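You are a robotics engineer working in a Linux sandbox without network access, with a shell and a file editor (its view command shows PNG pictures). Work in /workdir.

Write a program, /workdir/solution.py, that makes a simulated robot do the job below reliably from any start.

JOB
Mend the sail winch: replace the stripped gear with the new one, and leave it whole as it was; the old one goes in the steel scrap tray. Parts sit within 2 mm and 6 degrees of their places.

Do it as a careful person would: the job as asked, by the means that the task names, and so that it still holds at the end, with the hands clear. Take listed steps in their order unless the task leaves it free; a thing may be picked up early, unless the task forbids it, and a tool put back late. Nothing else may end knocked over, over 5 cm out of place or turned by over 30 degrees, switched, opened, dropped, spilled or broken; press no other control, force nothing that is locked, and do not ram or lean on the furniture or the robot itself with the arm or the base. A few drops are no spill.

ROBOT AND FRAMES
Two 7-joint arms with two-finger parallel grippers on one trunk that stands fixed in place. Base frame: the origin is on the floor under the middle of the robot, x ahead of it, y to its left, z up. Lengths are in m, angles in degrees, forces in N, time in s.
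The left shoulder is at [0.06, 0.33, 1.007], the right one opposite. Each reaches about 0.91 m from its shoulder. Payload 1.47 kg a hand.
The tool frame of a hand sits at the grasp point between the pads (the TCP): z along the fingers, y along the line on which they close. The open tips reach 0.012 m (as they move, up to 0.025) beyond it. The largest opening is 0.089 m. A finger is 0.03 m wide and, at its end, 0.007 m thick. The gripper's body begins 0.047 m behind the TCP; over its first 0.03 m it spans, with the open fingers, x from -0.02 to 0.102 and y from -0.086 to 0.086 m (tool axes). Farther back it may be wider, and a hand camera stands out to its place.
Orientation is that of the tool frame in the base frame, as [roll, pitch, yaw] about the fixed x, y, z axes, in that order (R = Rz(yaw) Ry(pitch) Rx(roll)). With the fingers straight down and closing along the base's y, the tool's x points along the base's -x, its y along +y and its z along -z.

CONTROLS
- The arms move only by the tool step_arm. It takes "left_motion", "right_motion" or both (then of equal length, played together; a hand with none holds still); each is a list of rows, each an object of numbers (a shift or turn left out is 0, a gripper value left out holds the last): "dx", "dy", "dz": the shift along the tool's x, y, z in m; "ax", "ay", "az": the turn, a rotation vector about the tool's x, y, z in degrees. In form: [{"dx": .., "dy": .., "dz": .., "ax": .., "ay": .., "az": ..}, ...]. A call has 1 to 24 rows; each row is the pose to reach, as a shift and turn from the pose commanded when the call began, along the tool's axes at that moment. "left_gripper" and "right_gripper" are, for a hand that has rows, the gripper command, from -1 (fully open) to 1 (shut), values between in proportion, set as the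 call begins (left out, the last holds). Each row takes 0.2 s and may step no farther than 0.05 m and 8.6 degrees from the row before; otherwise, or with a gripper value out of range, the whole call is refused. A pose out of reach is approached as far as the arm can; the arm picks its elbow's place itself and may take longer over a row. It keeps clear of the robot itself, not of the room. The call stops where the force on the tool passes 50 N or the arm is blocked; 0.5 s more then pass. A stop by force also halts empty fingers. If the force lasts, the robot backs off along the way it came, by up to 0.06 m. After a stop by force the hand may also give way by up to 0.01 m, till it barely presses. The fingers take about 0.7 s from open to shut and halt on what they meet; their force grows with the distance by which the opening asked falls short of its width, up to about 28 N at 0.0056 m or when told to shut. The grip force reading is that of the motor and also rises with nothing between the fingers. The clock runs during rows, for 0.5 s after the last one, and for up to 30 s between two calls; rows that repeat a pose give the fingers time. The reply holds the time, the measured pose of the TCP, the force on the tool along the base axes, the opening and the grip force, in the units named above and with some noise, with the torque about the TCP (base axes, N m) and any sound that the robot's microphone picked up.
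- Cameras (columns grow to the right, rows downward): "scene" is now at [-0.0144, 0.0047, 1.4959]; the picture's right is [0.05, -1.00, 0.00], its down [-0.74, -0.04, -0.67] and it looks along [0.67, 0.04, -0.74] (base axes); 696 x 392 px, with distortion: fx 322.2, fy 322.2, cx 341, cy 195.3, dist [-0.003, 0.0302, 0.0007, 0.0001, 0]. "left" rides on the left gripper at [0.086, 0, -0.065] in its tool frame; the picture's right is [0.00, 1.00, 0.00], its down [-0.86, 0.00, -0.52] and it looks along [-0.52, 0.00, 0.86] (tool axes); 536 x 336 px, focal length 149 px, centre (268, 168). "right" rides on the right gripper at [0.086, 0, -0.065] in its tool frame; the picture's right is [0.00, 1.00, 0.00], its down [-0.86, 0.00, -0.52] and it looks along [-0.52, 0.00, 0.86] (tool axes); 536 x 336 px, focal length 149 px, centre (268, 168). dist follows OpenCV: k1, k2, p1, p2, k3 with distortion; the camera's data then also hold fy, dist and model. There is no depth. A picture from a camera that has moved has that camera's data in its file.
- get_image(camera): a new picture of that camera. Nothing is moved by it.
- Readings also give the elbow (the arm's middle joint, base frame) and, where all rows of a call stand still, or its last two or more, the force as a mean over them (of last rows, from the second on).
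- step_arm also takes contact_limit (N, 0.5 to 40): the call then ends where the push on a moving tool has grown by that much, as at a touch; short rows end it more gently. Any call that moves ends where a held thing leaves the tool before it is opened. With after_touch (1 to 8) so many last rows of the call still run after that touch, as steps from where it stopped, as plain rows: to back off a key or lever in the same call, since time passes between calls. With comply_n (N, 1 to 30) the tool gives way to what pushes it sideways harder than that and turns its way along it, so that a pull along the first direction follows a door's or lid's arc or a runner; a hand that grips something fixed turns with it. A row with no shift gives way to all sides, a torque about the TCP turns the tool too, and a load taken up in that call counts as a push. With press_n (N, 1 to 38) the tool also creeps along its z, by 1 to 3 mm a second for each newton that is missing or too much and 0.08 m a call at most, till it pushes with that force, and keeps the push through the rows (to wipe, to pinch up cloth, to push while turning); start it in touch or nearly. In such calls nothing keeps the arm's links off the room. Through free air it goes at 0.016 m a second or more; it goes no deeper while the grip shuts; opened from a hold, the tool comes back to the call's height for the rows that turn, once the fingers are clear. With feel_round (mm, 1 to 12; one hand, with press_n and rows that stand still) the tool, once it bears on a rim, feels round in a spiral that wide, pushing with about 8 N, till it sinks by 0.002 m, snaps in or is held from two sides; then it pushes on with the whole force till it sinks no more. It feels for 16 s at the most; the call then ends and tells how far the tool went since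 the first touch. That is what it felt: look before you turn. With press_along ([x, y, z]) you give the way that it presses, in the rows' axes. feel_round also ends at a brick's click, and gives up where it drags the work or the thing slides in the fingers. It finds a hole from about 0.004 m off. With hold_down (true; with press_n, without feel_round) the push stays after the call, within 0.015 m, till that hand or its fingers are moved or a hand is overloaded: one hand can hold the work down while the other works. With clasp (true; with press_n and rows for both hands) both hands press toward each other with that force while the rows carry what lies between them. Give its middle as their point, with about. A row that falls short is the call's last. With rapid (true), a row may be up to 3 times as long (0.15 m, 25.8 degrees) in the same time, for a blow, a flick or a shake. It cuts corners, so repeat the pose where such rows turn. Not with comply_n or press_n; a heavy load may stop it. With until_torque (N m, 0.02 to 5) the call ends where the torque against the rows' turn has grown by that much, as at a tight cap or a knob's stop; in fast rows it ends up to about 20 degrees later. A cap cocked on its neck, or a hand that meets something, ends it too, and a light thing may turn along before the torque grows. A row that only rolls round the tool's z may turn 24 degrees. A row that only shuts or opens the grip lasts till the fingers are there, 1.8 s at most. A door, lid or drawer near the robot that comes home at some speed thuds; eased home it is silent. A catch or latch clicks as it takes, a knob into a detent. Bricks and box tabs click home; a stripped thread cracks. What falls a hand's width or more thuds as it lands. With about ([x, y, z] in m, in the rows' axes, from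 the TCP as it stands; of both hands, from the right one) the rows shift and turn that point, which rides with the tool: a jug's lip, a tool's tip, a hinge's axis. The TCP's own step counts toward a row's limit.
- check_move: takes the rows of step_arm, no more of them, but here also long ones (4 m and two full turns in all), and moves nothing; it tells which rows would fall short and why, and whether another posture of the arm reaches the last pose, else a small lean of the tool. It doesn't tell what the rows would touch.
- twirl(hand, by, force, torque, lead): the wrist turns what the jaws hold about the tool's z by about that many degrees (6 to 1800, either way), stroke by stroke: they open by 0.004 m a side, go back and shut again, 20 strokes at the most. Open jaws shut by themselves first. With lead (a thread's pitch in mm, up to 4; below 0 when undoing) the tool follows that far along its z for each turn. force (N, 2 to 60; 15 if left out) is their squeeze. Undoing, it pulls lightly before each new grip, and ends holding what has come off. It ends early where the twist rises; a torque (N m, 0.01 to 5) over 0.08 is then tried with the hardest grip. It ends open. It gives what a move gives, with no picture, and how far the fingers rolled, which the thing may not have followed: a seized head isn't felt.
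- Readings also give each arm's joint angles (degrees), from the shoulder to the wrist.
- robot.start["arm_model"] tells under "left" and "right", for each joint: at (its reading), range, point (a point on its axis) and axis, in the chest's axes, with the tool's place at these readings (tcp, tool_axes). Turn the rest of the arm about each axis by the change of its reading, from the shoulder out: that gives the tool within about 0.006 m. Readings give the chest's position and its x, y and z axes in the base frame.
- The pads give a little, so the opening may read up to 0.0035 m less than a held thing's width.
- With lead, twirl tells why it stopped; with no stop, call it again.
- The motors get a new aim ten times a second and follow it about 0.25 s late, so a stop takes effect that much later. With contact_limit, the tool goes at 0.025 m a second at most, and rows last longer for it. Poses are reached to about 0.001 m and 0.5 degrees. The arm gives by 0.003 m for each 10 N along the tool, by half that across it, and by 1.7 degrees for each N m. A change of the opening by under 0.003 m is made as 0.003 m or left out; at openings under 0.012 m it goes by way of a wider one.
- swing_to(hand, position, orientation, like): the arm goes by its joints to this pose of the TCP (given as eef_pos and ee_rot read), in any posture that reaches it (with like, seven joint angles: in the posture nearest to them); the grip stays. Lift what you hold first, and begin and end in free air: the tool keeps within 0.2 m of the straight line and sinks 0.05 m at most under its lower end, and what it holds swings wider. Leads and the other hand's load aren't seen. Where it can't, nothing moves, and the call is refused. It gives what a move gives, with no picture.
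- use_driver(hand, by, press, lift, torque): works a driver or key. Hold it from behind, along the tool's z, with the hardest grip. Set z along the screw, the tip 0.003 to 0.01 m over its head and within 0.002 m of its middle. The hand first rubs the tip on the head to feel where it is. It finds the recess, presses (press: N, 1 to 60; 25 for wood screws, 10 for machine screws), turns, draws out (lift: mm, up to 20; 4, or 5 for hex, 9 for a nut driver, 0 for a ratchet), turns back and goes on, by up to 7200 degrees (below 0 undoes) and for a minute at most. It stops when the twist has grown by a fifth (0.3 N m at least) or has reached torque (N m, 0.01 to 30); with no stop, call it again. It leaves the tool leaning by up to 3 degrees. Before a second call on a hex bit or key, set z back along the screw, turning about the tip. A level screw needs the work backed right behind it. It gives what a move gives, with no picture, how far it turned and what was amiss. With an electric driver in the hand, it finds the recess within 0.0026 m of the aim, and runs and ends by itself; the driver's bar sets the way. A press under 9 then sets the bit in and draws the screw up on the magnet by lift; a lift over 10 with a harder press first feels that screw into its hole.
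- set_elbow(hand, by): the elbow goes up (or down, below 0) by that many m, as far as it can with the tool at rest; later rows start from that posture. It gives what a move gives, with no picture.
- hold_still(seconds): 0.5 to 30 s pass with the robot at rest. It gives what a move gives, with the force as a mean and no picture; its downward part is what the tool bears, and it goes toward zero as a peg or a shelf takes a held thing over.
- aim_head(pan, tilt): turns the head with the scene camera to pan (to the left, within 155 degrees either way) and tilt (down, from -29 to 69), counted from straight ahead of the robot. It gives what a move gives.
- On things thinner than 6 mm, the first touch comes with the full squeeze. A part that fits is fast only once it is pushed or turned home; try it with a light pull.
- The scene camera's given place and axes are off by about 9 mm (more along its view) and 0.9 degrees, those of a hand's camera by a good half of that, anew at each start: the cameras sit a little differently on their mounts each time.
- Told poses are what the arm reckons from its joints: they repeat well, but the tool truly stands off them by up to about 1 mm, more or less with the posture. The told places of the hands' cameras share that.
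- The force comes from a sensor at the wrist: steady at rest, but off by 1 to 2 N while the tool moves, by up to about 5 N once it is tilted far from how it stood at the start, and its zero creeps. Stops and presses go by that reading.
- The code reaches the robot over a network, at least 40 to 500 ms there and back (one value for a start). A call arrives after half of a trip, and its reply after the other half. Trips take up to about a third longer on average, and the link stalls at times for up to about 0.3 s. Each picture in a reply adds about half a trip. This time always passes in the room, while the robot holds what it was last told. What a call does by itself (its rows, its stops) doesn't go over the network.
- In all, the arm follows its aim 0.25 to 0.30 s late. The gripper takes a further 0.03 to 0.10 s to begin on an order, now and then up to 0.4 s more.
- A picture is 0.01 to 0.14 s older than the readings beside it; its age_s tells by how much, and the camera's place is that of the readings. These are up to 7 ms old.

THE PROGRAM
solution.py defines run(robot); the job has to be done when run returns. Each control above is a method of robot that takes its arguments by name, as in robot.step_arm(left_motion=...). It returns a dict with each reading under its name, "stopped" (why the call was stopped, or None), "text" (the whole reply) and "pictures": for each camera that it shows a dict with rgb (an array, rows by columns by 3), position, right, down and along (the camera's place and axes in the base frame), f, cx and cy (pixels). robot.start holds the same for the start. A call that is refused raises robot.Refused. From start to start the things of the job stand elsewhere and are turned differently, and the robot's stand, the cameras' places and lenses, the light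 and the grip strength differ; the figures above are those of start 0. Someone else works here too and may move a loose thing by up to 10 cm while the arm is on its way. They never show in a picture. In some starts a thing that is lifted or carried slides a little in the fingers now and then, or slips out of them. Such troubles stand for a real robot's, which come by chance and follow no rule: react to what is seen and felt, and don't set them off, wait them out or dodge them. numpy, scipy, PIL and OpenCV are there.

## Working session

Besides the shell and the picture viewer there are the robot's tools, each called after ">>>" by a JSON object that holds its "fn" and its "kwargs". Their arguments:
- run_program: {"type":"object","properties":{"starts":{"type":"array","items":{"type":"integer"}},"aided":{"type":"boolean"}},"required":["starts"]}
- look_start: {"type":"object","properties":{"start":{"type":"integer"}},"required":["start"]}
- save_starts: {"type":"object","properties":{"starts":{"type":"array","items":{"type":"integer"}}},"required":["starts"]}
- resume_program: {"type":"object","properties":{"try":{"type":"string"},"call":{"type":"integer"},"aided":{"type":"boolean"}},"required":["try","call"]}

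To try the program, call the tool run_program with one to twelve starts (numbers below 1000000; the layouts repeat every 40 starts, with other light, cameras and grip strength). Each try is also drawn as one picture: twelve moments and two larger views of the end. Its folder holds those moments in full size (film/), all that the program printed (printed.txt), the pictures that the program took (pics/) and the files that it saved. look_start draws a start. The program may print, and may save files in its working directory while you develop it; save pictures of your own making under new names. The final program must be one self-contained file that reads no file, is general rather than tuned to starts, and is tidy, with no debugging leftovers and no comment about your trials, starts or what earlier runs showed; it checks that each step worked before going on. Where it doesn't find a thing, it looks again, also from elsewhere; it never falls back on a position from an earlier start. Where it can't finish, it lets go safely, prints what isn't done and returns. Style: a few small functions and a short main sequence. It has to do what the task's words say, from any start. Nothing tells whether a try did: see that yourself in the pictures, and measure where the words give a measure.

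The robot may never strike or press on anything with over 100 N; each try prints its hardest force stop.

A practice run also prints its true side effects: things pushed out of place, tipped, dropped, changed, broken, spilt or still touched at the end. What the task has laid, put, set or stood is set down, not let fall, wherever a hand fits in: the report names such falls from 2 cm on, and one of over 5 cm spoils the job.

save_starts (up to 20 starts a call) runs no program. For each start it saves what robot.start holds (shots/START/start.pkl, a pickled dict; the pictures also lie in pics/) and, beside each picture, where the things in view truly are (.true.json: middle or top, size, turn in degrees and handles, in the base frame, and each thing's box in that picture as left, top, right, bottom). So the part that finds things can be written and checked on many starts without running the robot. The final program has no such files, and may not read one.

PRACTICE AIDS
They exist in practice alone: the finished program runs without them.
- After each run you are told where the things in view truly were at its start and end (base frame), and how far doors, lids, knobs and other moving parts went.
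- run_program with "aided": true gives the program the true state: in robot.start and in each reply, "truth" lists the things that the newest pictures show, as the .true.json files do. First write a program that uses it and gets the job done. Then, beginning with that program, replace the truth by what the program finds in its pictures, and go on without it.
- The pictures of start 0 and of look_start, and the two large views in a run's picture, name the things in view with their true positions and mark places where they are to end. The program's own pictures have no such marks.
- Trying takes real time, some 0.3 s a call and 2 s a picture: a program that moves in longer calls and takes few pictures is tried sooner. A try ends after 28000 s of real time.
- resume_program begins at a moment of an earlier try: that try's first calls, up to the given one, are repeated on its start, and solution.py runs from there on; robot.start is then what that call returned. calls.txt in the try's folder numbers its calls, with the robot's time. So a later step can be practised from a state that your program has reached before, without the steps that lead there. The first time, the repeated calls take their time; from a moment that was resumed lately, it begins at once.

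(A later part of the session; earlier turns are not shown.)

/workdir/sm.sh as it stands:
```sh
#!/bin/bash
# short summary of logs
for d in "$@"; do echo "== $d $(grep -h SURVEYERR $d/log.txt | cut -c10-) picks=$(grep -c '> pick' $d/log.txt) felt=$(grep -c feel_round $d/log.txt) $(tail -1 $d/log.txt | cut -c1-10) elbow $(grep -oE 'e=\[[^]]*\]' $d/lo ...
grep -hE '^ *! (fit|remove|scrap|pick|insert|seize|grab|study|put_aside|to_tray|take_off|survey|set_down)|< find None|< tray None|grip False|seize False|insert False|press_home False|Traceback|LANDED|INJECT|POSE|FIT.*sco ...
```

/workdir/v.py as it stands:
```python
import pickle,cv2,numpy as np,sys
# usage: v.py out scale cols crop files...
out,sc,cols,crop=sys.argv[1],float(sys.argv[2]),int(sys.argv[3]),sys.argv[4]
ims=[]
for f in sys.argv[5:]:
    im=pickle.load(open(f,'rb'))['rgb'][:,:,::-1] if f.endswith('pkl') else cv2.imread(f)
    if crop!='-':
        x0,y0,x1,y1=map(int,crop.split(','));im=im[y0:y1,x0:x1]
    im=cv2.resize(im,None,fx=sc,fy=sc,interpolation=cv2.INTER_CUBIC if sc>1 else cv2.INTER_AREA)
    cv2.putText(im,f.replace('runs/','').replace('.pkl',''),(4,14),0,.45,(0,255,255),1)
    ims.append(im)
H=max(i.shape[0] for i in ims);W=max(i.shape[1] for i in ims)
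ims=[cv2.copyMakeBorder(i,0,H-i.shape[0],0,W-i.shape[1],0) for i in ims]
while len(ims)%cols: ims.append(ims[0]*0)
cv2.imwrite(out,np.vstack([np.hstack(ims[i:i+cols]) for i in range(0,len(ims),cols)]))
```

>>> {"fn": "run_program", "kwargs": {"starts": [112,113,114,115,116,117,118,119,120,121,122,123], "aided": true}}

```text
start 112: the program ran to its end; ended at 289 s after 189 calls; force stops 0; side effects: none; picture: runs/026_start112/film.png
truly, at the start (base frame, m): new gear middle [0.6, -0.264, 0.767], turned -62.0 degrees; gear cover middle [0.655, -0.13, 0.798], turned -90.0 degrees; winch drum middle [0.655, -0.109, 0.818], turned -90.0 degrees; steel scrap tray top [0.675, 0.03, 0.744], turned -90.0 degrees; battery hatch middle [0.582, 0.209, 0.751], turned -90.0 degrees; steel scrap tray middle [0.675, 0.03, 0.75], turned -90.0 degrees; crystal holder middle [0.695, 0.167, 0.761], turned -90.0 degrees; crystal block middle [0.695, 0.167, 0.748], turned -90.0 degrees; radio module middle [0.69, 0.235, 0.754], turned -90.0 degrees; peg block middle [0.6, -0.264, 0.755], turned -62.0 degrees
truly, at the end (base frame, m): new gear middle [0.655, -0.127, 0.796], turned -62.0 degrees; gear cover middle [0.655, -0.13, 0.798], turned -90.0 degrees; winch drum middle [0.655, -0.109, 0.818], turned -90.0 degrees; stripped gear middle [0.675, 0.032, 0.751], turned -60.0 degrees; steel scrap tray top [0.675, 0.03, 0.744], turned -90.0 degrees; peg block middle [0.6, -0.264, 0.755], turned -62.0 degrees; steel scrap tray middle [0.675, 0.03, 0.75], turned -90.0 degrees; leaflet middle [0.857, -0.191, 0.873], turned -81.0 degrees; crystal holder middle [0.695, 0.167, 0.761], turned -90.0 degrees; crystal block middle [0.695, 0.167, 0.748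], turned -90.0 degrees; battery hatch middle [0.582, 0.209, 0.751], turned -90.0 degrees; radio module middle [0.69, 0.235, 0.754], turned -90.0 degrees

start 113: the program ran to its end; ended at 259 s after 176 calls; force stops 0; side effects: none; picture: runs/026_start113/film.png
truly, at the start (base frame, m): new gear middle [0.592, -0.373, 0.767], turned -114.0 degrees; gear cover middle [0.655, -0.23, 0.798], turned -90.0 degrees; winch drum middle [0.655, -0.209, 0.818], turned -90.0 degrees; steel scrap tray top [0.571, -0.234, 0.744], turned -97.0 degrees; battery hatch middle [0.582, 0.109, 0.751], turned -90.0 degrees; crystal holder middle [0.695, 0.067, 0.761], turned -90.0 degrees; peg block middle [0.592, -0.373, 0.755], turned -114.0 degrees; crystal block middle [0.695, 0.067, 0.748], turned -90.0 degrees; radio module middle [0.69, 0.135, 0.754], turned -90.0 degrees; steel scrap tray middle [0.571, -0.234, 0.75], turned -97.0 degrees
truly, at the end (base frame, m): new gear middle [0.655, -0.227, 0.796], turned -113.0 degrees; gear cover middle [0.655, -0.23, 0.798], turned -90.0 degrees; winch drum middle [0.655, -0.209, 0.818], turned -91.0 degrees; stripped gear middle [0.596, -0.215, 0.752], turned 124.0 degrees; steel scrap tray top [0.571, -0.234, 0.744], turned -98.0 degrees; steel scrap tray middle [0.571, -0.234, 0.75], turned -98.0 degrees; peg block middle [0.593, -0.373, 0.755], turned -115.0 degrees; leaflet middle [0.84, -0.328, 0.873], turned -87.0 degrees; crystal holder middle [0.695, 0.067, 0.761], turned -90.0 degrees; crystal block middle [0.695, 0.067, 0.748], turned -90.0 degrees; battery hatch middle [0.582, 0.109, 0.751], turned -90.0 degrees; radio module middle [0.69, 0.135, 0.754], turned -90.0 degrees

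start 114: the program ran to its end; ended at 266 s after 178 calls; force stops 0; side effects: none; picture: runs/026_start114/film.png
truly, at the start (base frame, m): new gear middle [0.661, -0.33, 0.767], turned -56.0 degrees; gear cover middle [0.705, -0.18, 0.798], turned -90.0 degrees; winch drum middle [0.705, -0.159, 0.818], turned -90.0 degrees; steel scrap tray top [0.725, -0.02, 0.744], turned -90.0 degrees; battery hatch middle [0.632, 0.159, 0.751], turned -90.0 degrees; steel scrap tray middle [0.725, -0.02, 0.75], turned -90.0 degrees; crystal holder middle [0.745, 0.117, 0.761], turned -90.0 degrees; crystal block middle [0.745, 0.117, 0.748], turned -90.0 degrees; radio module middle [0.74, 0.185, 0.754], turned -90.0 degrees; peg block middle [0.661, -0.33, 0.755], turned -56.0 degrees
truly, at the end (base frame, m): new gear middle [0.705, -0.177, 0.796], turned -56.0 degrees; gear cover middle [0.705, -0.18, 0.798], turned -90.0 degrees; winch drum middle [0.705, -0.159, 0.818], turned -91.0 degrees; stripped gear middle [0.726, -0.019, 0.751], turned -135.0 degrees; steel scrap tray top [0.725, -0.02, 0.744], turned -90.0 degrees; peg block middle [0.661, -0.33, 0.755], turned -56.0 degrees; leaflet middle [0.886, -0.241, 0.873], turned -89.0 degrees; steel scrap tray middle [0.725, -0.02, 0.75], turned -90.0 degrees; crystal holder middle [0.745, 0.117, 0.761], turned -90.0 degrees; crystal block middle [0.745, 0.117, 0.748], turned -90.0 degrees; battery hatch middle [0.632, 0.159, 0.751], turned -90.0 degrees; radio module middle [0.74, 0.185, 0.754], turned -90.0 degrees

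start 115: the program ran to its end; ended at 309 s after 190 calls; force stops 0; side effects: none; picture: runs/026_start115/film.png
truly, at the start (base frame, m): new gear middle [0.564, -0.146, 0.767], turned -125.0 degrees; gear cover middle [0.655, -0.03, 0.798], turned -90.0 degrees; winch drum middle [0.655, -0.009, 0.818], turned -90.0 degrees; steel scrap tray top [0.675, 0.13, 0.744], turned -90.0 degrees; battery hatch middle [0.582, 0.309, 0.751], turned -90.0 degrees; peg block middle [0.564, -0.146, 0.755], turned -125.0 degrees; steel scrap tray middle [0.675, 0.13, 0.75], turned -90.0 degrees; crystal holder middle [0.695, 0.267, 0.761], turned -90.0 degrees; crystal block middle [0.695, 0.267, 0.748], turned -90.0 degrees; radio module middle [0.69, 0.335, 0.754], turned -90.0 degrees
truly, at the end (base frame, m): new gear middle [0.655, -0.027, 0.796], turned -126.0 degrees; gear cover middle [0.655, -0.03, 0.798], turned -90.0 degrees; winch drum middle [0.655, -0.009, 0.818], turned -18.0 degrees; stripped gear middle [0.678, 0.134, 0.751], turned 30.0 degrees; steel scrap tray top [0.675, 0.13, 0.744], turned -90.0 degrees; peg block middle [0.565, -0.146, 0.755], turned -125.0 degrees; steel scrap tray middle [0.675, 0.13, 0.75], turned -90.0 degrees; leaflet middle [0.886, -0.059, 0.873], turned -87.0 degrees; crystal holder middle [0.695, 0.267, 0.761], turned -90.0 degrees; crystal block middle [0.695, 0.267, 0.748], turned -90.0 degrees; battery hatch middle [0.582, 0.309, 0.751], turned -90.0 degrees; radio module middle [0.69, 0.335, 0.754], turned -90.0 degrees

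start 116: the program ran to its end; ended at 265 s after 184 calls; force stops 0; side effects: none; picture: runs/026_start116/film.png
truly, at the start (base frame, m): new gear middle [0.627, -0.266, 0.767], turned -101.0 degrees; gear cover middle [0.655, -0.08, 0.798], turned -90.0 degrees; winch drum middle [0.655, -0.059, 0.818], turned -90.0 degrees; steel scrap tray top [0.675, 0.08, 0.744], turned -90.0 degrees; battery hatch middle [0.582, 0.259, 0.751], turned -90.0 degrees; steel scrap tray middle [0.675, 0.08, 0.75], turned -90.0 degrees; crystal holder middle [0.695, 0.217, 0.761], turned -90.0 degrees; crystal block middle [0.695, 0.217, 0.748], turned -90.0 degrees; peg block middle [0.627, -0.266, 0.755], turned -101.0 degrees; radio module middle [0.69, 0.285, 0.754], turned -90.0 degrees
truly, at the end (base frame, m): new gear middle [0.655, -0.077, 0.796], turned -102.0 degrees; gear cover middle [0.655, -0.08, 0.798], turned -90.0 degrees; winch drum middle [0.655, -0.059, 0.818], turned -90.0 degrees; stripped gear middle [0.674, 0.082, 0.751], turned 31.0 degrees; steel scrap tray top [0.675, 0.08, 0.744], turned -90.0 degrees; steel scrap tray middle [0.675, 0.08, 0.75], turned -90.0 degrees; peg block middle [0.627, -0.265, 0.755], turned -101.0 degrees; leaflet middle [0.888, -0.126, 0.873], turned -92.0 degrees; crystal holder middle [0.695, 0.217, 0.761], turned -90.0 degrees; crystal block middle [0.695, 0.217, 0.748], turned -90.0 degrees; battery hatch middle [0.582, 0.259, 0.751], turned -90.0 degrees; radio module middle [0.69, 0.285, 0.754], turned -90.0 degrees

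start 117: the program ran to its end; ended at 339 s after 193 calls; force stops 0; side effects: none; picture: runs/026_start117/film.png
truly, at the start (base frame, m): new gear middle [0.664, -0.208, 0.767], turned -123.0 degrees; gear cover middle [0.705, -0.08, 0.798], turned -90.0 degrees; winch drum middle [0.705, -0.059, 0.818], turned -90.0 degrees; steel scrap tray top [0.725, 0.08, 0.744], turned -90.0 degrees; battery hatch middle [0.632, 0.259, 0.751], turned -90.0 degrees
truly, at the end (base frame, m): new gear middle [0.705, -0.077, 0.796], turned -122.0 degrees; gear cover middle [0.705, -0.08, 0.798], turned -90.0 degrees; winch drum middle [0.705, -0.059, 0.818], turned -102.0 degrees; stripped gear middle [0.727, 0.08, 0.751], turned 14.0 degrees; steel scrap tray top [0.725, 0.08, 0.744], turned -90.0 degrees; peg block middle [0.665, -0.207, 0.755], turned -123.0 degrees; steel scrap tray middle [0.725, 0.08, 0.75], turned -90.0 degrees; leaflet middle [0.931, -0.135, 0.873], turned -89.0 degrees; crystal holder middle [0.745, 0.217, 0.761], turned -90.0 degrees; crystal block middle [0.745, 0.217, 0.748], turned -90.0 degrees; battery hatch middle [0.632, 0.259, 0.751], turned -90.0 degrees; radio module middle [0.74, 0.285, 0.754], turned -90.0 degrees

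start 118: the program ran to its end; ended at 267 s after 183 calls; force stops 0; side effects: none; picture: runs/026_start118/film.png
truly, at the start (base frame, m): new gear middle [0.627, -0.146, 0.767], turned -113.0 degrees; gear cover middle [0.655, -0.03, 0.798], turned -90.0 degrees; winch drum middle [0.655, -0.009, 0.818], turned -90.0 degrees; steel scrap tray top [0.633, 0.082, 0.744], turned -172.0 degrees; battery hatch middle [0.582, 0.309, 0.751], turned -90.0 degrees; steel scrap tray middle [0.633, 0.082, 0.75], turned -172.0 degrees; crystal holder middle [0.695, 0.267, 0.761], turned -90.0 degrees; crystal block middle [0.695, 0.267, 0.748], turned -90.0 degrees; radio module middle [0.69, 0.335, 0.754], turned -90.0 degrees
truly, at the end (base frame, m): new gear middle [0.655, -0.027, 0.796], turned -112.0 degrees; gear cover middle [0.655, -0.03, 0.798], turned -90.0 degrees; winch drum middle [0.655, -0.009, 0.818], turned -90.0 degrees; stripped gear middle [0.633, 0.082, 0.751], turned -30.0 degrees; steel scrap tray top [0.633, 0.082, 0.744], turned -172.0 degrees; steel scrap tray middle [0.633, 0.082, 0.75], turned -172.0 degrees; peg block middle [0.627, -0.146, 0.755], turned -113.0 degrees; leaflet middle [0.889, 0.052, 0.873], turned -90.0 degrees; crystal holder middle [0.695, 0.267, 0.761], turned -90.0 degrees; crystal block middle [0.695, 0.267, 0.748], turned -90.0 degrees; battery hatch middle [0.582, 0.309, 0.751], turned -90.0 degrees; radio module middle [0.69, 0.335, 0.754], turned -90.0 degrees

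start 119: the program ran to its end; ended at 324 s after 180 calls; force stops 0; side effects: none; picture: runs/026_start119/film.png
truly, at the start (base frame, m): new gear middle [0.658, -0.415, 0.767], turned -71.0 degrees; gear cover middle [0.705, -0.23, 0.798], turned -90.0 degrees; winch drum middle [0.705, -0.209, 0.818], turned -90.0 degrees; steel scrap tray top [0.725, -0.07, 0.744], turned -90.0 degrees; battery hatch middle [0.632, 0.109, 0.751], turned -90.0 degrees
truly, at the end (base frame, m): new gear middle [0.705, -0.227, 0.796], turned -72.0 degrees; gear cover middle [0.705, -0.23, 0.798], turned -90.0 degrees; winch drum middle [0.705, -0.209, 0.818], turned -90.0 degrees; stripped gear middle [0.726, -0.069, 0.751], turned -59.0 degrees; steel scrap tray top [0.725, -0.07, 0.744], turned -90.0 degrees; steel scrap tray middle [0.725, -0.07, 0.75], turned -90.0 degrees; leaflet middle [0.912, -0.171, 0.873], turned -88.0 degrees; peg block middle [0.657, -0.415, 0.755], turned -71.0 degrees; crystal holder middle [0.745, 0.067, 0.761], turned -90.0 degrees; crystal block middle [0.745, 0.067, 0.748], turned -90.0 degrees; battery hatch middle [0.632, 0.109, 0.751], turned -90.0 degrees; radio module middle [0.74, 0.135, 0.754], turned -90.0 degrees

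start 120: the program ran to its end; ended at 285 s after 186 calls; force stops 0; side effects: none; picture: runs/026_start120/film.png
truly, at the start (base frame, m): new gear middle [0.68, -0.199, 0.767], turned -56.0 degrees; gear cover middle [0.655, -0.03, 0.798], turned -90.0 degrees; winch drum middle [0.655, -0.009, 0.818], turned -90.0 degrees; steel scrap tray top [0.675, 0.13, 0.744], turned -90.0 degrees; peg block middle [0.68, -0.199, 0.755], turned -56.0 degrees
truly, at the end (base frame, m): new gear middle [0.655, -0.027, 0.796], turned -56.0 degrees; gear cover middle [0.655, -0.03, 0.798], turned -90.0 degrees; winch drum middle [0.655, -0.009, 0.818], turned -91.0 degrees; stripped gear middle [0.675, 0.132, 0.751], turned 29.0 degrees; steel scrap tray top [0.675, 0.13, 0.744], turned -90.0 degrees; steel scrap tray middle [0.675, 0.13, 0.75], turned -90.0 degrees; peg block middle [0.679, -0.199, 0.755], turned -56.0 degrees; leaflet middle [0.868, -0.011, 0.873], turned -96.0 degrees; crystal holder middle [0.695, 0.267, 0.761], turned -90.0 degrees; crystal block middle [0.695, 0.267, 0.748], turned -90.0 degrees; battery hatch middle [0.582, 0.309, 0.751], turned -90.0 degrees; radio module middle [0.69, 0.335, 0.754], turned -90.0 degrees

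start 121: the program ran to its end; ended at 263 s after 186 calls; force stops 0; side effects: none; picture: runs/026_start121/film.png
truly, at the start (base frame, m): new gear middle [0.667, -0.246, 0.767], turned -59.0 degrees; gear cover middle [0.705, -0.08, 0.798], turned -90.0 degrees; winch drum middle [0.705, -0.059, 0.818], turned -90.0 degrees; steel scrap tray top [0.725, 0.08, 0.744], turned -90.0 degrees; battery hatch middle [0.632, 0.259, 0.751], turned -90.0 degrees; crystal holder middle [0.745, 0.217, 0.761], turned -90.0 degrees; steel scrap tray middle [0.725, 0.08, 0.75], turned -90.0 degrees; crystal block middle [0.745, 0.217, 0.748], turned -90.0 degrees; peg block middle [0.667, -0.246, 0.755], turned -59.0 degrees; radio module middle [0.74, 0.285, 0.754], turned -90.0 degrees
truly, at the end (base frame, m): new gear middle [0.705, -0.077, 0.796], turned -59.0 degrees; gear cover middle [0.705, -0.08, 0.798], turned -90.0 degrees; winch drum middle [0.705, -0.059, 0.818], turned -104.0 degrees; stripped gear middle [0.728, 0.08, 0.751], turned 0.0 degrees; steel scrap tray top [0.726, 0.081, 0.744], turned -90.0 degrees; leaflet middle [0.893, -0.146, 0.873], turned -93.0 degrees; peg block middle [0.668, -0.246, 0.755], turned -59.0 degrees; steel scrap tray middle [0.726, 0.081, 0.75], turned -90.0 degrees; crystal holder middle [0.745, 0.217, 0.761], turned -90.0 degrees; crystal block middle [0.745, 0.217, 0.748], turned -90.0 degrees; battery hatch middle [0.632, 0.259, 0.751], turned -90.0 degrees; radio module middle [0.74, 0.285, 0.754], turned -90.0 degrees

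start 122: the program ran to its end; ended at 307 s after 180 calls; force stops 0; side effects: none; picture: runs/026_start122/film.png
truly, at the start (base frame, m): new gear middle [0.595, -0.223, 0.767], turned -84.0 degrees; gear cover middle [0.655, -0.03, 0.798], turned -90.0 degrees; winch drum middle [0.655, -0.009, 0.818], turned -90.0 degrees; steel scrap tray top [0.57, -0.113, 0.744], turned -139.0 degrees; steel scrap tray middle [0.57, -0.113, 0.75], turned -139.0 degrees; peg block middle [0.595, -0.223, 0.755], turned -84.0 degrees; battery hatch middle [0.582, 0.309, 0.751], turned -90.0 degrees
truly, at the end (base frame, m): new gear middle [0.655, -0.027, 0.796], turned -84.0 degrees; gear cover middle [0.655, -0.03, 0.798], turned -90.0 degrees; winch drum middle [0.655, -0.009, 0.818], turned -90.0 degrees; stripped gear middle [0.569, -0.111, 0.751], turned -105.0 degrees; steel scrap tray top [0.57, -0.113, 0.744], turned -139.0 degrees; steel scrap tray middle [0.57, -0.113, 0.75], turned -139.0 degrees; peg block middle [0.595, -0.223, 0.755], turned -84.0 degrees; leaflet middle [0.886, -0.069, 0.873], turned -94.0 degrees; crystal holder middle [0.695, 0.267, 0.761], turned -90.0 degrees; crystal block middle [0.695, 0.267, 0.748], turned -90.0 degrees; battery hatch middle [0.582, 0.309, 0.751], turned -90.0 degrees; radio module middle [0.69, 0.335, 0.754], turned -90.0 degrees

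start 123: the program ran to its end; ended at 299 s after 181 calls; force stops 0; side effects: none; picture: runs/026_start123/film.png
truly, at the start (base frame, m): new gear middle [0.623, -0.24, 0.767], turned -115.0 degrees; gear cover middle [0.655, -0.08, 0.798], turned -90.0 degrees; winch drum middle [0.655, -0.059, 0.818], turned -90.0 degrees; steel scrap tray top [0.675, 0.08, 0.744], turned -90.0 degrees; peg block middle [0.623, -0.24, 0.755], turned -115.0 degrees; battery hatch middle [0.582, 0.259, 0.751], turned -90.0 degrees
truly, at the end (base frame, m): new gear middle [0.655, -0.077, 0.796], turned -114.0 degrees; gear cover middle [0.655, -0.08, 0.798], turned -90.0 degrees; winch drum middle [0.655, -0.059, 0.818], turned -90.0 degrees; stripped gear middle [0.677, 0.082, 0.751], turned 0.0 degrees; steel scrap tray top [0.675, 0.08, 0.744], turned -90.0 degrees; peg block middle [0.623, -0.24, 0.755], turned -115.0 degrees; leaflet middle [0.857, -0.093, 0.873], turned -90.0 degrees; steel scrap tray middle [0.675, 0.08, 0.75], turned -90.0 degrees; crystal holder middle [0.695, 0.217, 0.761], turned -90.0 degrees; crystal block middle [0.695, 0.217, 0.748], turned -90.0 degrees; battery hatch middle [0.582, 0.259, 0.751], turned -90.0 degrees; radio module middle [0.69, 0.285, 0.754], turned -90.0 degrees
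```

```bash
cd /workdir; N=10 ./sm.sh runs/026_start*; grep -c "out of reach" runs/026_start*/log.txt | grep -v ':0'
```

```text
== runs/026_start112  [-0.7  0.2 -0. ] -0.08 picks=3 felt=1 END t=289  elbow -0.23 -0.11
== runs/026_start113  [ 1.3 -0.3  0.3] 0.39 picks=3 felt=1 END t=258  elbow -0.39 -0.25
 ! to_tray slip t=128 p=[ -1.8 69. 125.8]
 LANDED stripped gear 10 ([14.0, 59.0, 12.0], 'tilt', 40, 'yaw', -146)
== runs/026_start114  [-0.7 -0.5  0.1] 0.16 picks=3 felt=1 END t=266  elbow -0.24 -0.13
== runs/026_start115  [ 0.7 -0.2 -0.3] -0.02 picks=3 felt=2 END t=309  elbow -0.24 -0.12
 < find None 
== runs/026_start116  [ 0.7  0.6 -0.4] 0.16 picks=3 felt=2 END t=265  elbow -0.24 -0.13
== runs/026_start117  [-0.  -0.4  0.2] 0.27 picks=3 felt=0 END t=338  elbow -0.23 -0.14
 < find None 
== runs/026_start118  [-0.5  0.3 -0.1] -0.21 picks=3 felt=1 END t=267  elbow -0.24 -0.16
 < find None 
== runs/026_start119  [-0.1  0.5 -0.1] -0.12 picks=3 felt=0 END t=323  elbow -0.26 -0.17
== runs/026_start120  [0.6 0.8 0.4] 0.03 picks=3 felt=2 END t=285  elbow -0.22 -0.14
== runs/026_start121  [-0.  -0.8  0.3] 0.48 picks=3 felt=2 END t=263  elbow -0.24 -0.13
 < find None 
== runs/026_start122  [ 0.8 -0.2 -0.6] 0.33 picks=3 felt=1 END t=307  elbow -0.24 -0.12
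== runs/026_start123  [ 1.1  0.4 -1. ] -0.08 picks=3 felt=1 END t=299  elbow -0.23 -0.11
```

>>> {"fn": "run_program", "kwargs": {"starts": [124,125,126,127,128,129,130,131,132,133,134,135], "aided": true}}

```text
start 124: the program ran to its end; ended at 272 s after 175 calls; force stops 0; side effects: none; picture: runs/027_start124/film.png
truly, at the start (base frame, m): new gear middle [0.621, -0.248, 0.767], turned -64.0 degrees; gear cover middle [0.705, -0.13, 0.798], turned -90.0 degrees; winch drum middle [0.705, -0.109, 0.818], turned -90.0 degrees; steel scrap tray top [0.617, -0.077, 0.744], turned 4.0 degrees; steel scrap tray middle [0.617, -0.077, 0.75], turned 4.0 degrees; battery hatch middle [0.632, 0.209, 0.751], turned -90.0 degrees; peg block middle [0.621, -0.248, 0.755], turned -64.0 degrees
truly, at the end (base frame, m): new gear middle [0.705, -0.127, 0.796], turned -77.0 degrees; gear cover middle [0.705, -0.13, 0.798], turned -90.0 degrees; winch drum middle [0.705, -0.109, 0.818], turned -76.0 degrees; stripped gear middle [0.615, -0.078, 0.751], turned 180.0 degrees; steel scrap tray top [0.617, -0.077, 0.744], turned 4.0 degrees; steel scrap tray middle [0.617, -0.077, 0.75], turned 4.0 degrees; peg block middle [0.621, -0.248, 0.755], turned -64.0 degrees; leaflet middle [0.923, -0.091, 0.873], turned -88.0 degrees; crystal holder middle [0.745, 0.167, 0.761], turned -90.0 degrees; crystal block middle [0.745, 0.167, 0.748], turned -90.0 degrees; battery hatch middle [0.632, 0.209, 0.751], turned -90.0 degrees; radio module middle [0.74, 0.235, 0.754], turned -90.0 degrees

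start 125: the program ran to its end; ended at 259 s after 181 calls; force stops 0; side effects: none; picture: runs/027_start125/film.png
truly, at the start (base frame, m): new gear middle [0.636, -0.343, 0.767], turned -102.0 degrees; gear cover middle [0.655, -0.18, 0.798], turned -90.0 degrees; winch drum middle [0.655, -0.159, 0.818], turned -90.0 degrees; steel scrap tray top [0.557, -0.183, 0.744], turned 112.0 degrees; peg block middle [0.636, -0.343, 0.755], turned -102.0 degrees; battery hatch middle [0.582, 0.159, 0.751], turned -90.0 degrees; steel scrap tray middle [0.557, -0.183, 0.75], turned 112.0 degrees; crystal holder middle [0.695, 0.117, 0.761], turned -90.0 degrees; crystal block middle [0.695, 0.117, 0.748], turned -90.0 degrees; radio module middle [0.69, 0.185, 0.754], turned -90.0 degrees
truly, at the end (base frame, m): new gear middle [0.655, -0.177, 0.796], turned -103.0 degrees; gear cover middle [0.655, -0.18, 0.798], turned -90.0 degrees; winch drum middle [0.655, -0.159, 0.818], turned -90.0 degrees; stripped gear middle [0.557, -0.181, 0.751], turned -88.0 degrees; steel scrap tray top [0.557, -0.183, 0.744], turned 112.0 degrees; steel scrap tray middle [0.557, -0.183, 0.75], turned 112.0 degrees; leaflet middle [0.847, -0.131, 0.873], turned -95.0 degrees; peg block middle [0.636, -0.343, 0.755], turned -102.0 degrees; crystal holder middle [0.695, 0.117, 0.761], turned -90.0 degrees; crystal block middle [0.695, 0.117, 0.748], turned -90.0 degrees; battery hatch middle [0.582, 0.159, 0.751], turned -90.0 degrees; radio module middle [0.69, 0.185, 0.754], turned -90.0 degrees

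start 126: the program ran to its end; ended at 470 s after 276 calls; force stops 0; side effects: none; picture: runs/027_start126/film.png
truly, at the start (base frame, m): new gear middle [0.653, -0.311, 0.767], turned -123.0 degrees; gear cover middle [0.705, -0.13, 0.798], turned -90.0 degrees; winch drum middle [0.705, -0.109, 0.818], turned -90.0 degrees; steel scrap tray top [0.725, 0.03, 0.744], turned -90.0 degrees; peg block middle [0.653, -0.311, 0.755], turned -123.0 degrees
truly, at the end (base frame, m): new gear middle [0.705, -0.127, 0.796], turned -164.0 degrees; gear cover middle [0.705, -0.13, 0.798], turned -90.0 degrees; winch drum middle [0.705, -0.109, 0.818], turned -76.0 degrees; stripped gear middle [0.735, 0.036, 0.755], turned -32.0 degrees; steel scrap tray top [0.725, 0.03, 0.744], turned -90.0 degrees; leaflet middle [0.909, -0.125, 0.873], turned -85.0 degrees; steel scrap tray middle [0.725, 0.03, 0.75], turned -90.0 degrees; peg block middle [0.654, -0.311, 0.755], turned -123.0 degrees; crystal holder middle [0.745, 0.167, 0.761], turned -90.0 degrees; crystal block middle [0.745, 0.167, 0.748], turned -90.0 degrees; battery hatch middle [0.632, 0.209, 0.751], turned -90.0 degrees; radio module middle [0.74, 0.235, 0.754], turned -90.0 degrees

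start 127: the program ran to its end; ended at 324 s after 182 calls; force stops 1, the hardest at 50 N; side effects: none; picture: runs/027_start127/film.png
truly, at the start (base frame, m): new gear middle [0.757, -0.251, 0.767], turned -129.0 degrees; gear cover middle [0.705, -0.13, 0.798], turned -90.0 degrees; winch drum middle [0.705, -0.109, 0.818], turned -90.0 degrees; steel scrap tray top [0.725, 0.03, 0.744], turned -90.0 degrees; battery hatch middle [0.632, 0.209, 0.751], turned -90.0 degrees
truly, at the end (base frame, m): gear cover middle [0.705, -0.13, 0.798], turned -90.0 degrees; winch drum middle [0.705, -0.109, 0.818], turned -90.0 degrees; stripped gear middle [0.727, 0.037, 0.752], turned -77.0 degrees; steel scrap tray top [0.725, 0.03, 0.744], turned -90.0 degrees; peg block middle [0.758, -0.251, 0.755], turned -129.0 degrees; steel scrap tray middle [0.725, 0.03, 0.75], turned -90.0 degrees; leaflet middle [0.938, -0.192, 0.873], turned -93.0 degrees; crystal holder middle [0.745, 0.167, 0.761], turned -90.0 degrees; crystal block middle [0.745, 0.167, 0.748], turned -90.0 degrees; battery hatch middle [0.632, 0.209, 0.751], turned -90.0 degrees; radio module middle [0.74, 0.235, 0.754], turned -90.0 degrees

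start 128: the program ran to its end; ended at 277 s after 183 calls; force stops 0; side effects: none; picture: runs/027_start128/film.png
truly, at the start (base frame, m): new gear middle [0.648, 0.279, 0.767], turned -17.0 degrees; gear cover middle [0.52, 0.406, 0.798], turned -45.0 degrees; winch drum middle [0.505, 0.421, 0.818], turned -45.0 degrees; steel scrap tray top [0.439, 0.489, 0.744], turned -121.0 degrees; steel scrap tray middle [0.439, 0.489, 0.75], turned -121.0 degrees; crystal holder middle [0.338, 0.645, 0.761], turned -45.0 degrees; leaflet middle [0.722, 0.496, 0.873], turned -47.0 degrees; crystal block middle [0.338, 0.645, 0.748], turned -45.0 degrees; battery hatch middle [0.229, 0.595, 0.751], turned -45.0 degrees; radio module middle [0.287, 0.689, 0.754], turned -45.0 degrees; peg block middle [0.648, 0.279, 0.755], turned -17.0 degrees
truly, at the end (base frame, m): gear cover middle [0.52, 0.406, 0.798], turned -45.0 degrees; winch drum middle [0.505, 0.421, 0.818], turned -53.0 degrees; stripped gear middle [0.438, 0.488, 0.751], turned 105.0 degrees; steel scrap tray top [0.439, 0.489, 0.744], turned -121.0 degrees; door middle [0.369, -0.44, 0.999], turned to 0.0 degrees (shut 0.0, open 100.0); steel scrap tray middle [0.439, 0.489, 0.75], turned -121.0 degrees; peg block middle [0.647, 0.279, 0.755], turned -17.0 degrees; leaflet middle [0.722, 0.496, 0.873], turned -47.0 degrees; crystal holder middle [0.338, 0.645, 0.761], turned -45.0 degrees; crystal block middle [0.338, 0.645, 0.748], turned -45.0 degrees; battery hatch middle [0.229, 0.595, 0.751], turned -45.0 degrees; radio module middle [0.287, 0.689, 0.754], turned -45.0 degrees
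truly, parts that move: door turns from 0 (shut) to 100 (open) degrees: 0 at the start, 0 to 0 on the way, 0 at the end

start 129: the program ran to its end; ended at 250 s after 181 calls; force stops 0; side effects: none; picture: runs/027_start129/film.png
truly, at the start (base frame, m): new gear middle [0.599, -0.349, 0.767], turned -91.0 degrees; gear cover middle [0.655, -0.23, 0.798], turned -90.0 degrees; winch drum middle [0.655, -0.209, 0.818], turned -90.0 degrees; steel scrap tray top [0.607, -0.129, 0.744], turned -158.0 degrees; battery hatch middle [0.582, 0.109, 0.751], turned -90.0 degrees; crystal holder middle [0.695, 0.067, 0.761], turned -90.0 degrees; steel scrap tray middle [0.607, -0.129, 0.75], turned -158.0 degrees; crystal block middle [0.695, 0.067, 0.748], turned -90.0 degrees; radio module middle [0.69, 0.135, 0.754], turned -90.0 degrees; cream radio set middle [0.701, 0.305, 0.787], turned -90.0 degrees; peg block middle [0.599, -0.349, 0.755], turned -91.0 degrees
truly, at the end (base frame, m): new gear middle [0.655, -0.227, 0.796], turned -93.0 degrees; gear cover middle [0.655, -0.23, 0.798], turned -90.0 degrees; winch drum middle [0.655, -0.209, 0.818], turned -90.0 degrees; stripped gear middle [0.606, -0.13, 0.751], turned 165.0 degrees; steel scrap tray top [0.607, -0.129, 0.744], turned -158.0 degrees; steel scrap tray middle [0.607, -0.129, 0.75], turned -158.0 degrees; peg block middle [0.6, -0.349, 0.755], turned -91.0 degrees; leaflet middle [0.885, -0.194, 0.873], turned -91.0 degrees; crystal holder middle [0.695, 0.067, 0.761], turned -90.0 degrees; crystal block middle [0.695, 0.067, 0.748], turned -90.0 degrees; battery hatch middle [0.582, 0.109, 0.751], turned -90.0 degrees; radio module middle [0.69, 0.135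, 0.754], turned -90.0 degrees

start 130: the program ran to its end; ended at 267 s after 188 calls; force stops 0; side effects: none; picture: runs/027_start130/film.png
truly, at the start (base frame, m): new gear middle [0.651, -0.431, 0.767], turned -104.0 degrees; gear cover middle [0.655, -0.23, 0.798], turned -90.0 degrees; winch drum middle [0.655, -0.209, 0.818], turned -90.0 degrees; steel scrap tray top [0.563, -0.189, 0.744], turned 83.0 degrees; battery hatch middle [0.582, 0.109, 0.751], turned -90.0 degrees; steel scrap tray middle [0.563, -0.189, 0.75], turned 83.0 degrees; crystal holder middle [0.695, 0.067, 0.761], turned -90.0 degrees; crystal block middle [0.695, 0.067, 0.748], turned -90.0 degrees; radio module middle [0.69, 0.135, 0.754], turned -90.0 degrees; peg block middle [0.651, -0.431, 0.755], turned -104.0 degrees
truly, at the end (base frame, m): new gear middle [0.655, -0.227, 0.796], turned -104.0 degrees; gear cover middle [0.655, -0.23, 0.798], turned -90.0 degrees; winch drum middle [0.655, -0.209, 0.818], turned -91.0 degrees; stripped gear middle [0.563, -0.19, 0.751], turned 165.0 degrees; steel scrap tray top [0.563, -0.189, 0.744], turned 83.0 degrees; steel scrap tray middle [0.563, -0.189, 0.75], turned 83.0 degrees; leaflet middle [0.858, -0.283, 0.873], turned -91.0 degrees; peg block middle [0.651, -0.431, 0.755], turned -104.0 degrees; crystal holder middle [0.695, 0.067, 0.761], turned -90.0 degrees; crystal block middle [0.695, 0.067, 0.748], turned -90.0 degrees; battery hatch middle [0.582, 0.109, 0.751], turned -90.0 degrees; radio module middle [0.69, 0.135, 0.754], turned -90.0 degrees

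start 131: the program ran to its end; ended at 265 s after 183 calls; force stops 0; side effects: none; picture: runs/027_start131/film.png
truly, at the start (base frame, m): new gear middle [0.571, -0.249, 0.767], turned -62.0 degrees; gear cover middle [0.655, -0.13, 0.798], turned -90.0 degrees; winch drum middle [0.655, -0.109, 0.818], turned -90.0 degrees; steel scrap tray top [0.675, 0.03, 0.744], turned -90.0 degrees; peg block middle [0.571, -0.249, 0.755], turned -62.0 degrees; battery hatch middle [0.582, 0.209, 0.751], turned -90.0 degrees
truly, at the end (base frame, m): new gear middle [0.655, -0.127, 0.796], turned -63.0 degrees; gear cover middle [0.655, -0.13, 0.798], turned -90.0 degrees; winch drum middle [0.655, -0.109, 0.818], turned -89.0 degrees; stripped gear middle [0.676, 0.031, 0.751], turned -59.0 degrees; steel scrap tray top [0.675, 0.03, 0.744], turned -90.0 degrees; peg block middle [0.572, -0.249, 0.755], turned -62.0 degrees; steel scrap tray middle [0.675, 0.03, 0.75], turned -90.0 degrees; leaflet middle [0.858, -0.225, 0.873], turned -84.0 degrees; crystal holder middle [0.695, 0.167, 0.761], turned -90.0 degrees; crystal block middle [0.695, 0.167, 0.748], turned -90.0 degrees; battery hatch middle [0.582, 0.209, 0.751], turned -90.0 degrees; radio module middle [0.69, 0.235, 0.754], turned -90.0 degrees

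start 132: the program ran to its end; ended at 324 s after 183 calls; force stops 0; side effects: none; picture: runs/027_start132/film.png
truly, at the start (base frame, m): new gear middle [0.59, -0.3, 0.767], turned -63.0 degrees; gear cover middle [0.655, -0.13, 0.798], turned -90.0 degrees; winch drum middle [0.655, -0.109, 0.818], turned -90.0 degrees; steel scrap tray top [0.565, -0.135, 0.744], turned -9.0 degrees; steel scrap tray middle [0.565, -0.135, 0.75], turned -9.0 degrees; battery hatch middle [0.582, 0.209, 0.751], turned -90.0 degrees; peg block middle [0.59, -0.3, 0.755], turned -63.0 degrees; crystal holder middle [0.695, 0.167, 0.761], turned -90.0 degrees; crystal block middle [0.695, 0.167, 0.748], turned -90.0 degrees
truly, at the end (base frame, m): new gear middle [0.655, -0.127, 0.796], turned -63.0 degrees; gear cover middle [0.655, -0.13, 0.798], turned -90.0 degrees; winch drum middle [0.655, -0.109, 0.818], turned -90.0 degrees; stripped gear middle [0.566, -0.134, 0.751], turned 180.0 degrees; steel scrap tray top [0.565, -0.135, 0.744], turned -9.0 degrees; steel scrap tray middle [0.565, -0.135, 0.75], turned -9.0 degrees; peg block middle [0.591, -0.3, 0.755], turned -63.0 degrees; leaflet middle [0.874, -0.061, 0.873], turned -97.0 degrees; crystal holder middle [0.695, 0.167, 0.761], turned -90.0 degrees; crystal block middle [0.695, 0.167, 0.748], turned -90.0 degrees; battery hatch middle [0.582, 0.209, 0.751], turned -90.0 degrees; radio module middle [0.69, 0.235, 0.754], turned -90.0 degrees

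start 133: the program ran to its end; ended at 256 s after 194 calls; force stops 0; side effects: none; picture: runs/027_start133/film.png
truly, at the start (base frame, m): new gear middle [0.597, -0.225, 0.767], turned -115.0 degrees; gear cover middle [0.655, -0.13, 0.798], turned -90.0 degrees; winch drum middle [0.655, -0.109, 0.818], turned -90.0 degrees; steel scrap tray top [0.675, 0.03, 0.744], turned -90.0 degrees; steel scrap tray middle [0.675, 0.03, 0.75], turned -90.0 degrees; battery hatch middle [0.582, 0.209, 0.751], turned -90.0 degrees; crystal holder middle [0.695, 0.167, 0.761], turned -90.0 degrees; crystal block middle [0.695, 0.167, 0.748], turned -90.0 degrees; radio module middle [0.69, 0.235, 0.754], turned -90.0 degrees; peg block middle [0.597, -0.225, 0.755], turned -115.0 degrees; leaflet middle [0.879, -0.106, 0.873], turned -96.0 degrees; cream radio set middle [0.701, 0.405, 0.787], turned -90.0 degrees
truly, at the end (base frame, m): new gear middle [0.655, -0.127, 0.796], turned -115.0 degrees; gear cover middle [0.655, -0.13, 0.798], turned -90.0 degrees; winch drum middle [0.655, -0.109, 0.818], turned -79.0 degrees; stripped gear middle [0.675, 0.033, 0.751], turned -60.0 degrees; steel scrap tray top [0.675, 0.03, 0.744], turned -90.0 degrees; peg block middle [0.597, -0.225, 0.755], turned -115.0 degrees; steel scrap tray middle [0.675, 0.03, 0.75], turned -90.0 degrees; leaflet middle [0.879, -0.106, 0.873], turned -96.0 degrees; crystal holder middle [0.695, 0.167, 0.761], turned -90.0 degrees; crystal block middle [0.695, 0.167, 0.748], turned -90.0 degrees; battery hatch middle [0.582, 0.209, 0.751], turned -90.0 degrees; radio module middle [0.69, 0.235, 0.754], turned -90.0 degrees

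start 134: the program ran to its end; ended at 304 s after 195 calls; force stops 0; side effects: none; picture: runs/027_start134/film.png
truly, at the start (base frame, m): new gear middle [0.638, -0.215, 0.767], turned -62.0 degrees; gear cover middle [0.705, -0.08, 0.798], turned -90.0 degrees; winch drum middle [0.705, -0.059, 0.818], turned -90.0 degrees; steel scrap tray top [0.725, 0.08, 0.744], turned -90.0 degrees; battery hatch middle [0.632, 0.259, 0.751], turned -90.0 degrees; steel scrap tray middle [0.725, 0.08, 0.75], turned -90.0 degrees; peg block middle [0.638, -0.215, 0.755], turned -62.0 degrees; crystal holder middle [0.745, 0.217, 0.761], turned -90.0 degrees; crystal block middle [0.745, 0.217, 0.748], turned -90.0 degrees; radio module middle [0.74, 0.285, 0.754], turned -90.0 degrees
truly, at the end (base frame, m): new gear middle [0.705, -0.077, 0.796], turned -62.0 degrees; gear cover middle [0.705, -0.08, 0.798], turned -90.0 degrees; winch drum middle [0.705, -0.059, 0.818], turned -124.0 degrees; stripped gear middle [0.727, 0.082, 0.751], turned 15.0 degrees; steel scrap tray top [0.725, 0.08, 0.744], turned -90.0 degrees; peg block middle [0.638, -0.215, 0.755], turned -62.0 degrees; leaflet middle [0.901, -0.103, 0.873], turned -97.0 degrees; steel scrap tray middle [0.725, 0.08, 0.75], turned -90.0 degrees; crystal holder middle [0.745, 0.217, 0.761], turned -90.0 degrees; crystal block middle [0.745, 0.217, 0.748], turned -90.0 degrees; battery hatch middle [0.632, 0.259, 0.751], turned -90.0 degrees; radio module middle [0.74, 0.285, 0.754], turned -90.0 degrees

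start 135: the program ran to its end; ended at 271 s after 186 calls; force stops 0; side effects: none; picture: runs/027_start135/film.png
truly, at the start (base frame, m): new gear middle [0.677, -0.319, 0.767], turned -68.0 degrees; gear cover middle [0.655, -0.18, 0.798], turned -90.0 degrees; winch drum middle [0.655, -0.159, 0.818], turned -90.0 degrees; steel scrap tray top [0.675, -0.02, 0.744], turned -90.0 degrees; battery hatch middle [0.582, 0.159, 0.751], turned -90.0 degrees; crystal holder middle [0.695, 0.117, 0.761], turned -90.0 degrees; peg block middle [0.677, -0.319, 0.755], turned -68.0 degrees; steel scrap tray middle [0.675, -0.02, 0.75], turned -90.0 degrees; crystal block middle [0.695, 0.117, 0.748], turned -90.0 degrees; radio module middle [0.69, 0.185, 0.754], turned -90.0 degrees; cream radio set middle [0.701, 0.355, 0.787], turned -90.0 degrees
truly, at the end (base frame, m): new gear middle [0.655, -0.177, 0.796], turned -69.0 degrees; gear cover middle [0.655, -0.18, 0.798], turned -90.0 degrees; winch drum middle [0.655, -0.159, 0.818], turned -90.0 degrees; stripped gear middle [0.674, -0.018, 0.751], turned -60.0 degrees; steel scrap tray top [0.675, -0.02, 0.744], turned -90.0 degrees; peg block middle [0.677, -0.319, 0.755], turned -68.0 degrees; leaflet middle [0.854, -0.173, 0.873], turned -90.0 degrees; steel scrap tray middle [0.675, -0.02, 0.75], turned -90.0 degrees; crystal holder middle [0.695, 0.117, 0.761], turned -90.0 degrees; crystal block middle [0.695, 0.117, 0.748], turned -90.0 degrees; battery hatch middle [0.582, 0.159, 0.751], turned -90.0 degrees; radio module middle [0.69, 0.185, 0.754], turned -90.0 degrees
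```

```bash
cd /workdir; N=10 ./sm.sh runs/027_start*; grep -c "out of reach" runs/027_start*/log.txt | grep -v ':0'
```

```text
== runs/027_start124  [-0.7 -0.5  0.4] 0.00 picks=3 felt=2 END t=272  elbow -0.26 -0.17
== runs/027_start125  [ 0.5 -0.  -0.2] -0.01 picks=3 felt=0 END t=259  elbow -0.4 -0.29
== runs/027_start126  [0.6 0.2 0.2] 0.10 picks=5 felt=1 END t=470  elbow -0.35 -0.11
 ! set_down slip t=131 p=[159.8 -14. 70.3]
 ! to_tray slip t=131 p=[159.8 -14. 70.3]
 LANDED stripped gear 12 ([165.0, -31.0, 15.0], 'tilt', 90, 'yaw', 58)
 ! insert slip t=154 p=[-107.6 30.3 124.9]
 LANDED new gear 17 ([-143.0, 41.0, 8.0], 'tilt', 42, 'yaw', -56)
 POSE [-141. 41. 9.] tilt 29 ('true', [-143.0, 41.0, 8.0], 42)
 < grip False t=205 p=[-140.7 40. 41.5]
 ! seize Mishap('the new gear is not gripped') t=205 p=[-140.7 40. 41.5]
 ! grab Mishap('the new gear is not gripped') t=205 p=[-140.7 40. 41.5]
 POSE [-133. 22. 9.] tilt 6 ('true', [-134.0, 22.0, 7.0], 0)
== runs/027_start127  [ 0.2 -0.5  0.2] 0.03 picks=3 felt=0 END t=323  elbow -0.24 -0.11
 ! set_down slip t=155 p=[160.7 -15.1 71.4]
 ! to_tray slip t=155 p=[160.7 -15.1 71.4]
 LANDED stripped gear 12 ([167.0, -22.0, 12.0], 'tilt', 42, 'yaw', 13)
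 < find None 
 . {'press_n': 20, 'comply_n': 2} stops so far: 1, the hardest at 50 N stopped in row 2 (right hand): the force on the t
== runs/027_start128  [-0.   0.4 -0.2] -0.23 picks=3 felt=2 END t=276  elbow 0.29 0.42
 < find None 
== runs/027_start129  [-0.2  0.1 -0.1] -0.00 picks=3 felt=0 END t=250  elbow -0.28 -0.18
== runs/027_start130  [-0.5 -0.1 -0.2] -0.07 picks=3 felt=2 END t=267  elbow -0.28 -0.14
== runs/027_start131  [-1.1 -0.6 -0.2] -0.04 picks=3 felt=2 END t=265  elbow -0.23 -0.11
 < find None 
== runs/027_start132  [ 0.5 -0.3  0.1] -0.01 picks=3 felt=3 END t=324  elbow -0.23 -0.09
== runs/027_start133  [-0.1  0.1  0.2] -0.10 picks=3 felt=0 END t=256  elbow -0.25 -0.14
== runs/027_start134  [-0.6  0.1 -0.3] 0.10 picks=3 felt=2 END t=304  elbow -0.22 -0.12
 < find None 
== runs/027_start135  [-0.3  0.1  0.2] 0.02 picks=3 felt=1 END t=271  elbow -0.35 -0.23
```

```bash
cd /workdir && grep -B9 -A6 "hardest at 50" runs/027_start127/log.txt | cut -c1-330 | tr -s ' ' | head -22; echo; grep -A12 "LANDED new" runs/027_start126/log.txt | tail -1 >/dev/null; grep -A6 "POSE" runs/027_start126/log.txt | head -6 | cut -c1-200 | tr -s ' '; d=runs/027_start126; python3 v.py m.png 1.6 3 130,30,410,230 $d/18.pkl $d/19.pkl $d/20.pkl $d/21.pkl $d/22.pkl $d/24.pkl
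```

```text
 < pick 90.0347 t=233 p=[-172.6 84.9 58.1] h=2.6 l=-0.1 w=0.0361 F=[-0.4 -0.1 -0.7] e=[-0.19 1.2 ]
 > insert (cover, 90.0347)
 . {'contact_limit': 3} touch t=241 p=[ 0.2 0.1 80.6] h=-0.1 l=-0.3 w=0.0361 F=[ 0.1 -0.1 0.6] e=[-0.17 1.12]
 < insert True t=241 p=[ 0.2 0.1 80.6] h=-0.1 l=-0.3 w=0.0361 F=[ 0.1 -0.1 0.6] e=[-0.17 1.12]
 > press_home (cover)
 . {'contact_limit': 2} touch t=248 p=[-0.1 0.1 96.7] h=0.4 l=-0.3 w=0.0140 F=[-0.1 -0.5 0.5] e=[-0.17 1.13]
 < feel_top 0.0012 t=248 p=[-0.1 0.1 96.7] h=0.4 l=-0.3 w=0.0140 F=[-0.1 -0.5 0.5] e=[-0.17 1.13]
 . {'press_n': 8, 'comply_n': 2} t=250 p=[-0.2 -0.4 96.4] h=0.4 l=-0.1 w=0.0140 F=[-2. -0.9 7.8] e=[-0.18 1.13]
 . {'press_n': 14, 'comply_n': 2} t=252 p=[-0.2 -0.4 96. ] h=0.4 l=-0.1 w=0.0143 F=[-2.8 -1.1 13.9] e=[-0.18 1.13]
 . {'press_n': 20, 'comply_n': 2} stops so far: 1, the hardest at 50 N stopped in row 2 (right hand): the force on the tool passed its limit at 50 N (the readings are from after the stop); th t=253 p=[-0.5 -1.4 96.5] h=0.4 l=-0.1 w=0.0143 F=[-1.1 -0.1 0.9] e=[-0.18 1.13]
 . {'press_n': 28, 'comply_n': 2} heard: snap stops so far: 1, the hardest at 50 N t=256 p=[-0.6 -0.7 94.9] h=0.6 l=0.1 w=0.0115 F=[-2.8 -1.4 24. ] e=[-0.17 1.13]
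 . {} stops so far: 1, the hardest at 50 N stopped in row 1 (right hand): the held thing left the tool; the commanded pose is now the measured one t=258 p=[-0.9 2.2 95.3] h=-0.3 l=-0.1 w=0.0148 F=[-0.2 -0.2 0. ] e=[-0.18 1.13]
 . {} stops so far: 1, the hardest at 50 N t=259 p=[ -0.1 -0.2 109.5] h=0.2 l=-0.1 w=0.0148 F=[-0.4 -0.5 -0.3] e=[-0.18 1.13]
 . {'contact_limit': 2} stops so far: 1, the hardest at 50 N touch t=261 p=[-0.4 0.2 95.4] h=0.1 l=-0.1 w=0.0148 F=[-0.3 -0.6 0.2] e=[-0.18 1.13]
 < feel_top -0.0001 t=261 p=[-0.4 0.2 95.4] h=0.1 l=-0.1 w=0.0148 F=[-0.3 -0.6 0.2] e=[-0.18 1.13]
 < press_home True t=261 p=[-0.4 0.2 95.4] h=0.1 l=-0.1 w=0.0148 F=[-0.3 -0.6 0.2] e=[-0.18 1.13]
< fit None t=261 p=[-0.4 0.2 95.4] h=0.1 l=-0.1 w=0.0148 F=[-0.3 -0.6 0.2] e=[-0.18 1.13]
> fit (drum)
 > pick (drum)
 . {} stops so far: 1, the hardest at 50 N t=262 p=[ 0.4 0.9 125.2] h=-0.0 l=0.4 w=0.0148 F=[-0.3 -0.1 -0.2] e=[-0.18 1.14]
 . {} stops so far: 1, the hardest at 50 N t=266 p=[ -0. 39.6 219.1] h=90.2 l=0.3 w=0.0888 F=[-0.4 0.3 -0.3] e=[-0.21 1.2 ]
 look 24

 POSE [-141. 41. 9.] tilt 29 ('true', [-143.0, 41.0, 8.0], 42)
 > grab (new gear, [ 0.6637 -0.2705 0.7494], rot)
 < plan ([ 0.6637 -0.2705 0.7709], 280.0960, 0) 
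 . {'contact_limit': 4} touch t=200 p=[-140.6 41. 37. ] h=-170.0 l=0.1 w=0.0367 F=[-0.4 0.2 0.9] e=[-0.32 1.2 ]
 < grip False t=205 p=[-140.7 40. 41.5] h=-170.0 l=-0.1 w=0.0371 F=[0. 0.5 3.4] e=[-0.32 1.2 ]
 ! seize Mishap('the new gear is not gripped') t=205 p=[-140.7 40. 41.5] h=-170.0 l=-0.1 w=0.0371 F=[0. 0.5 3.4] e=[-0.32 1.2 ]
```

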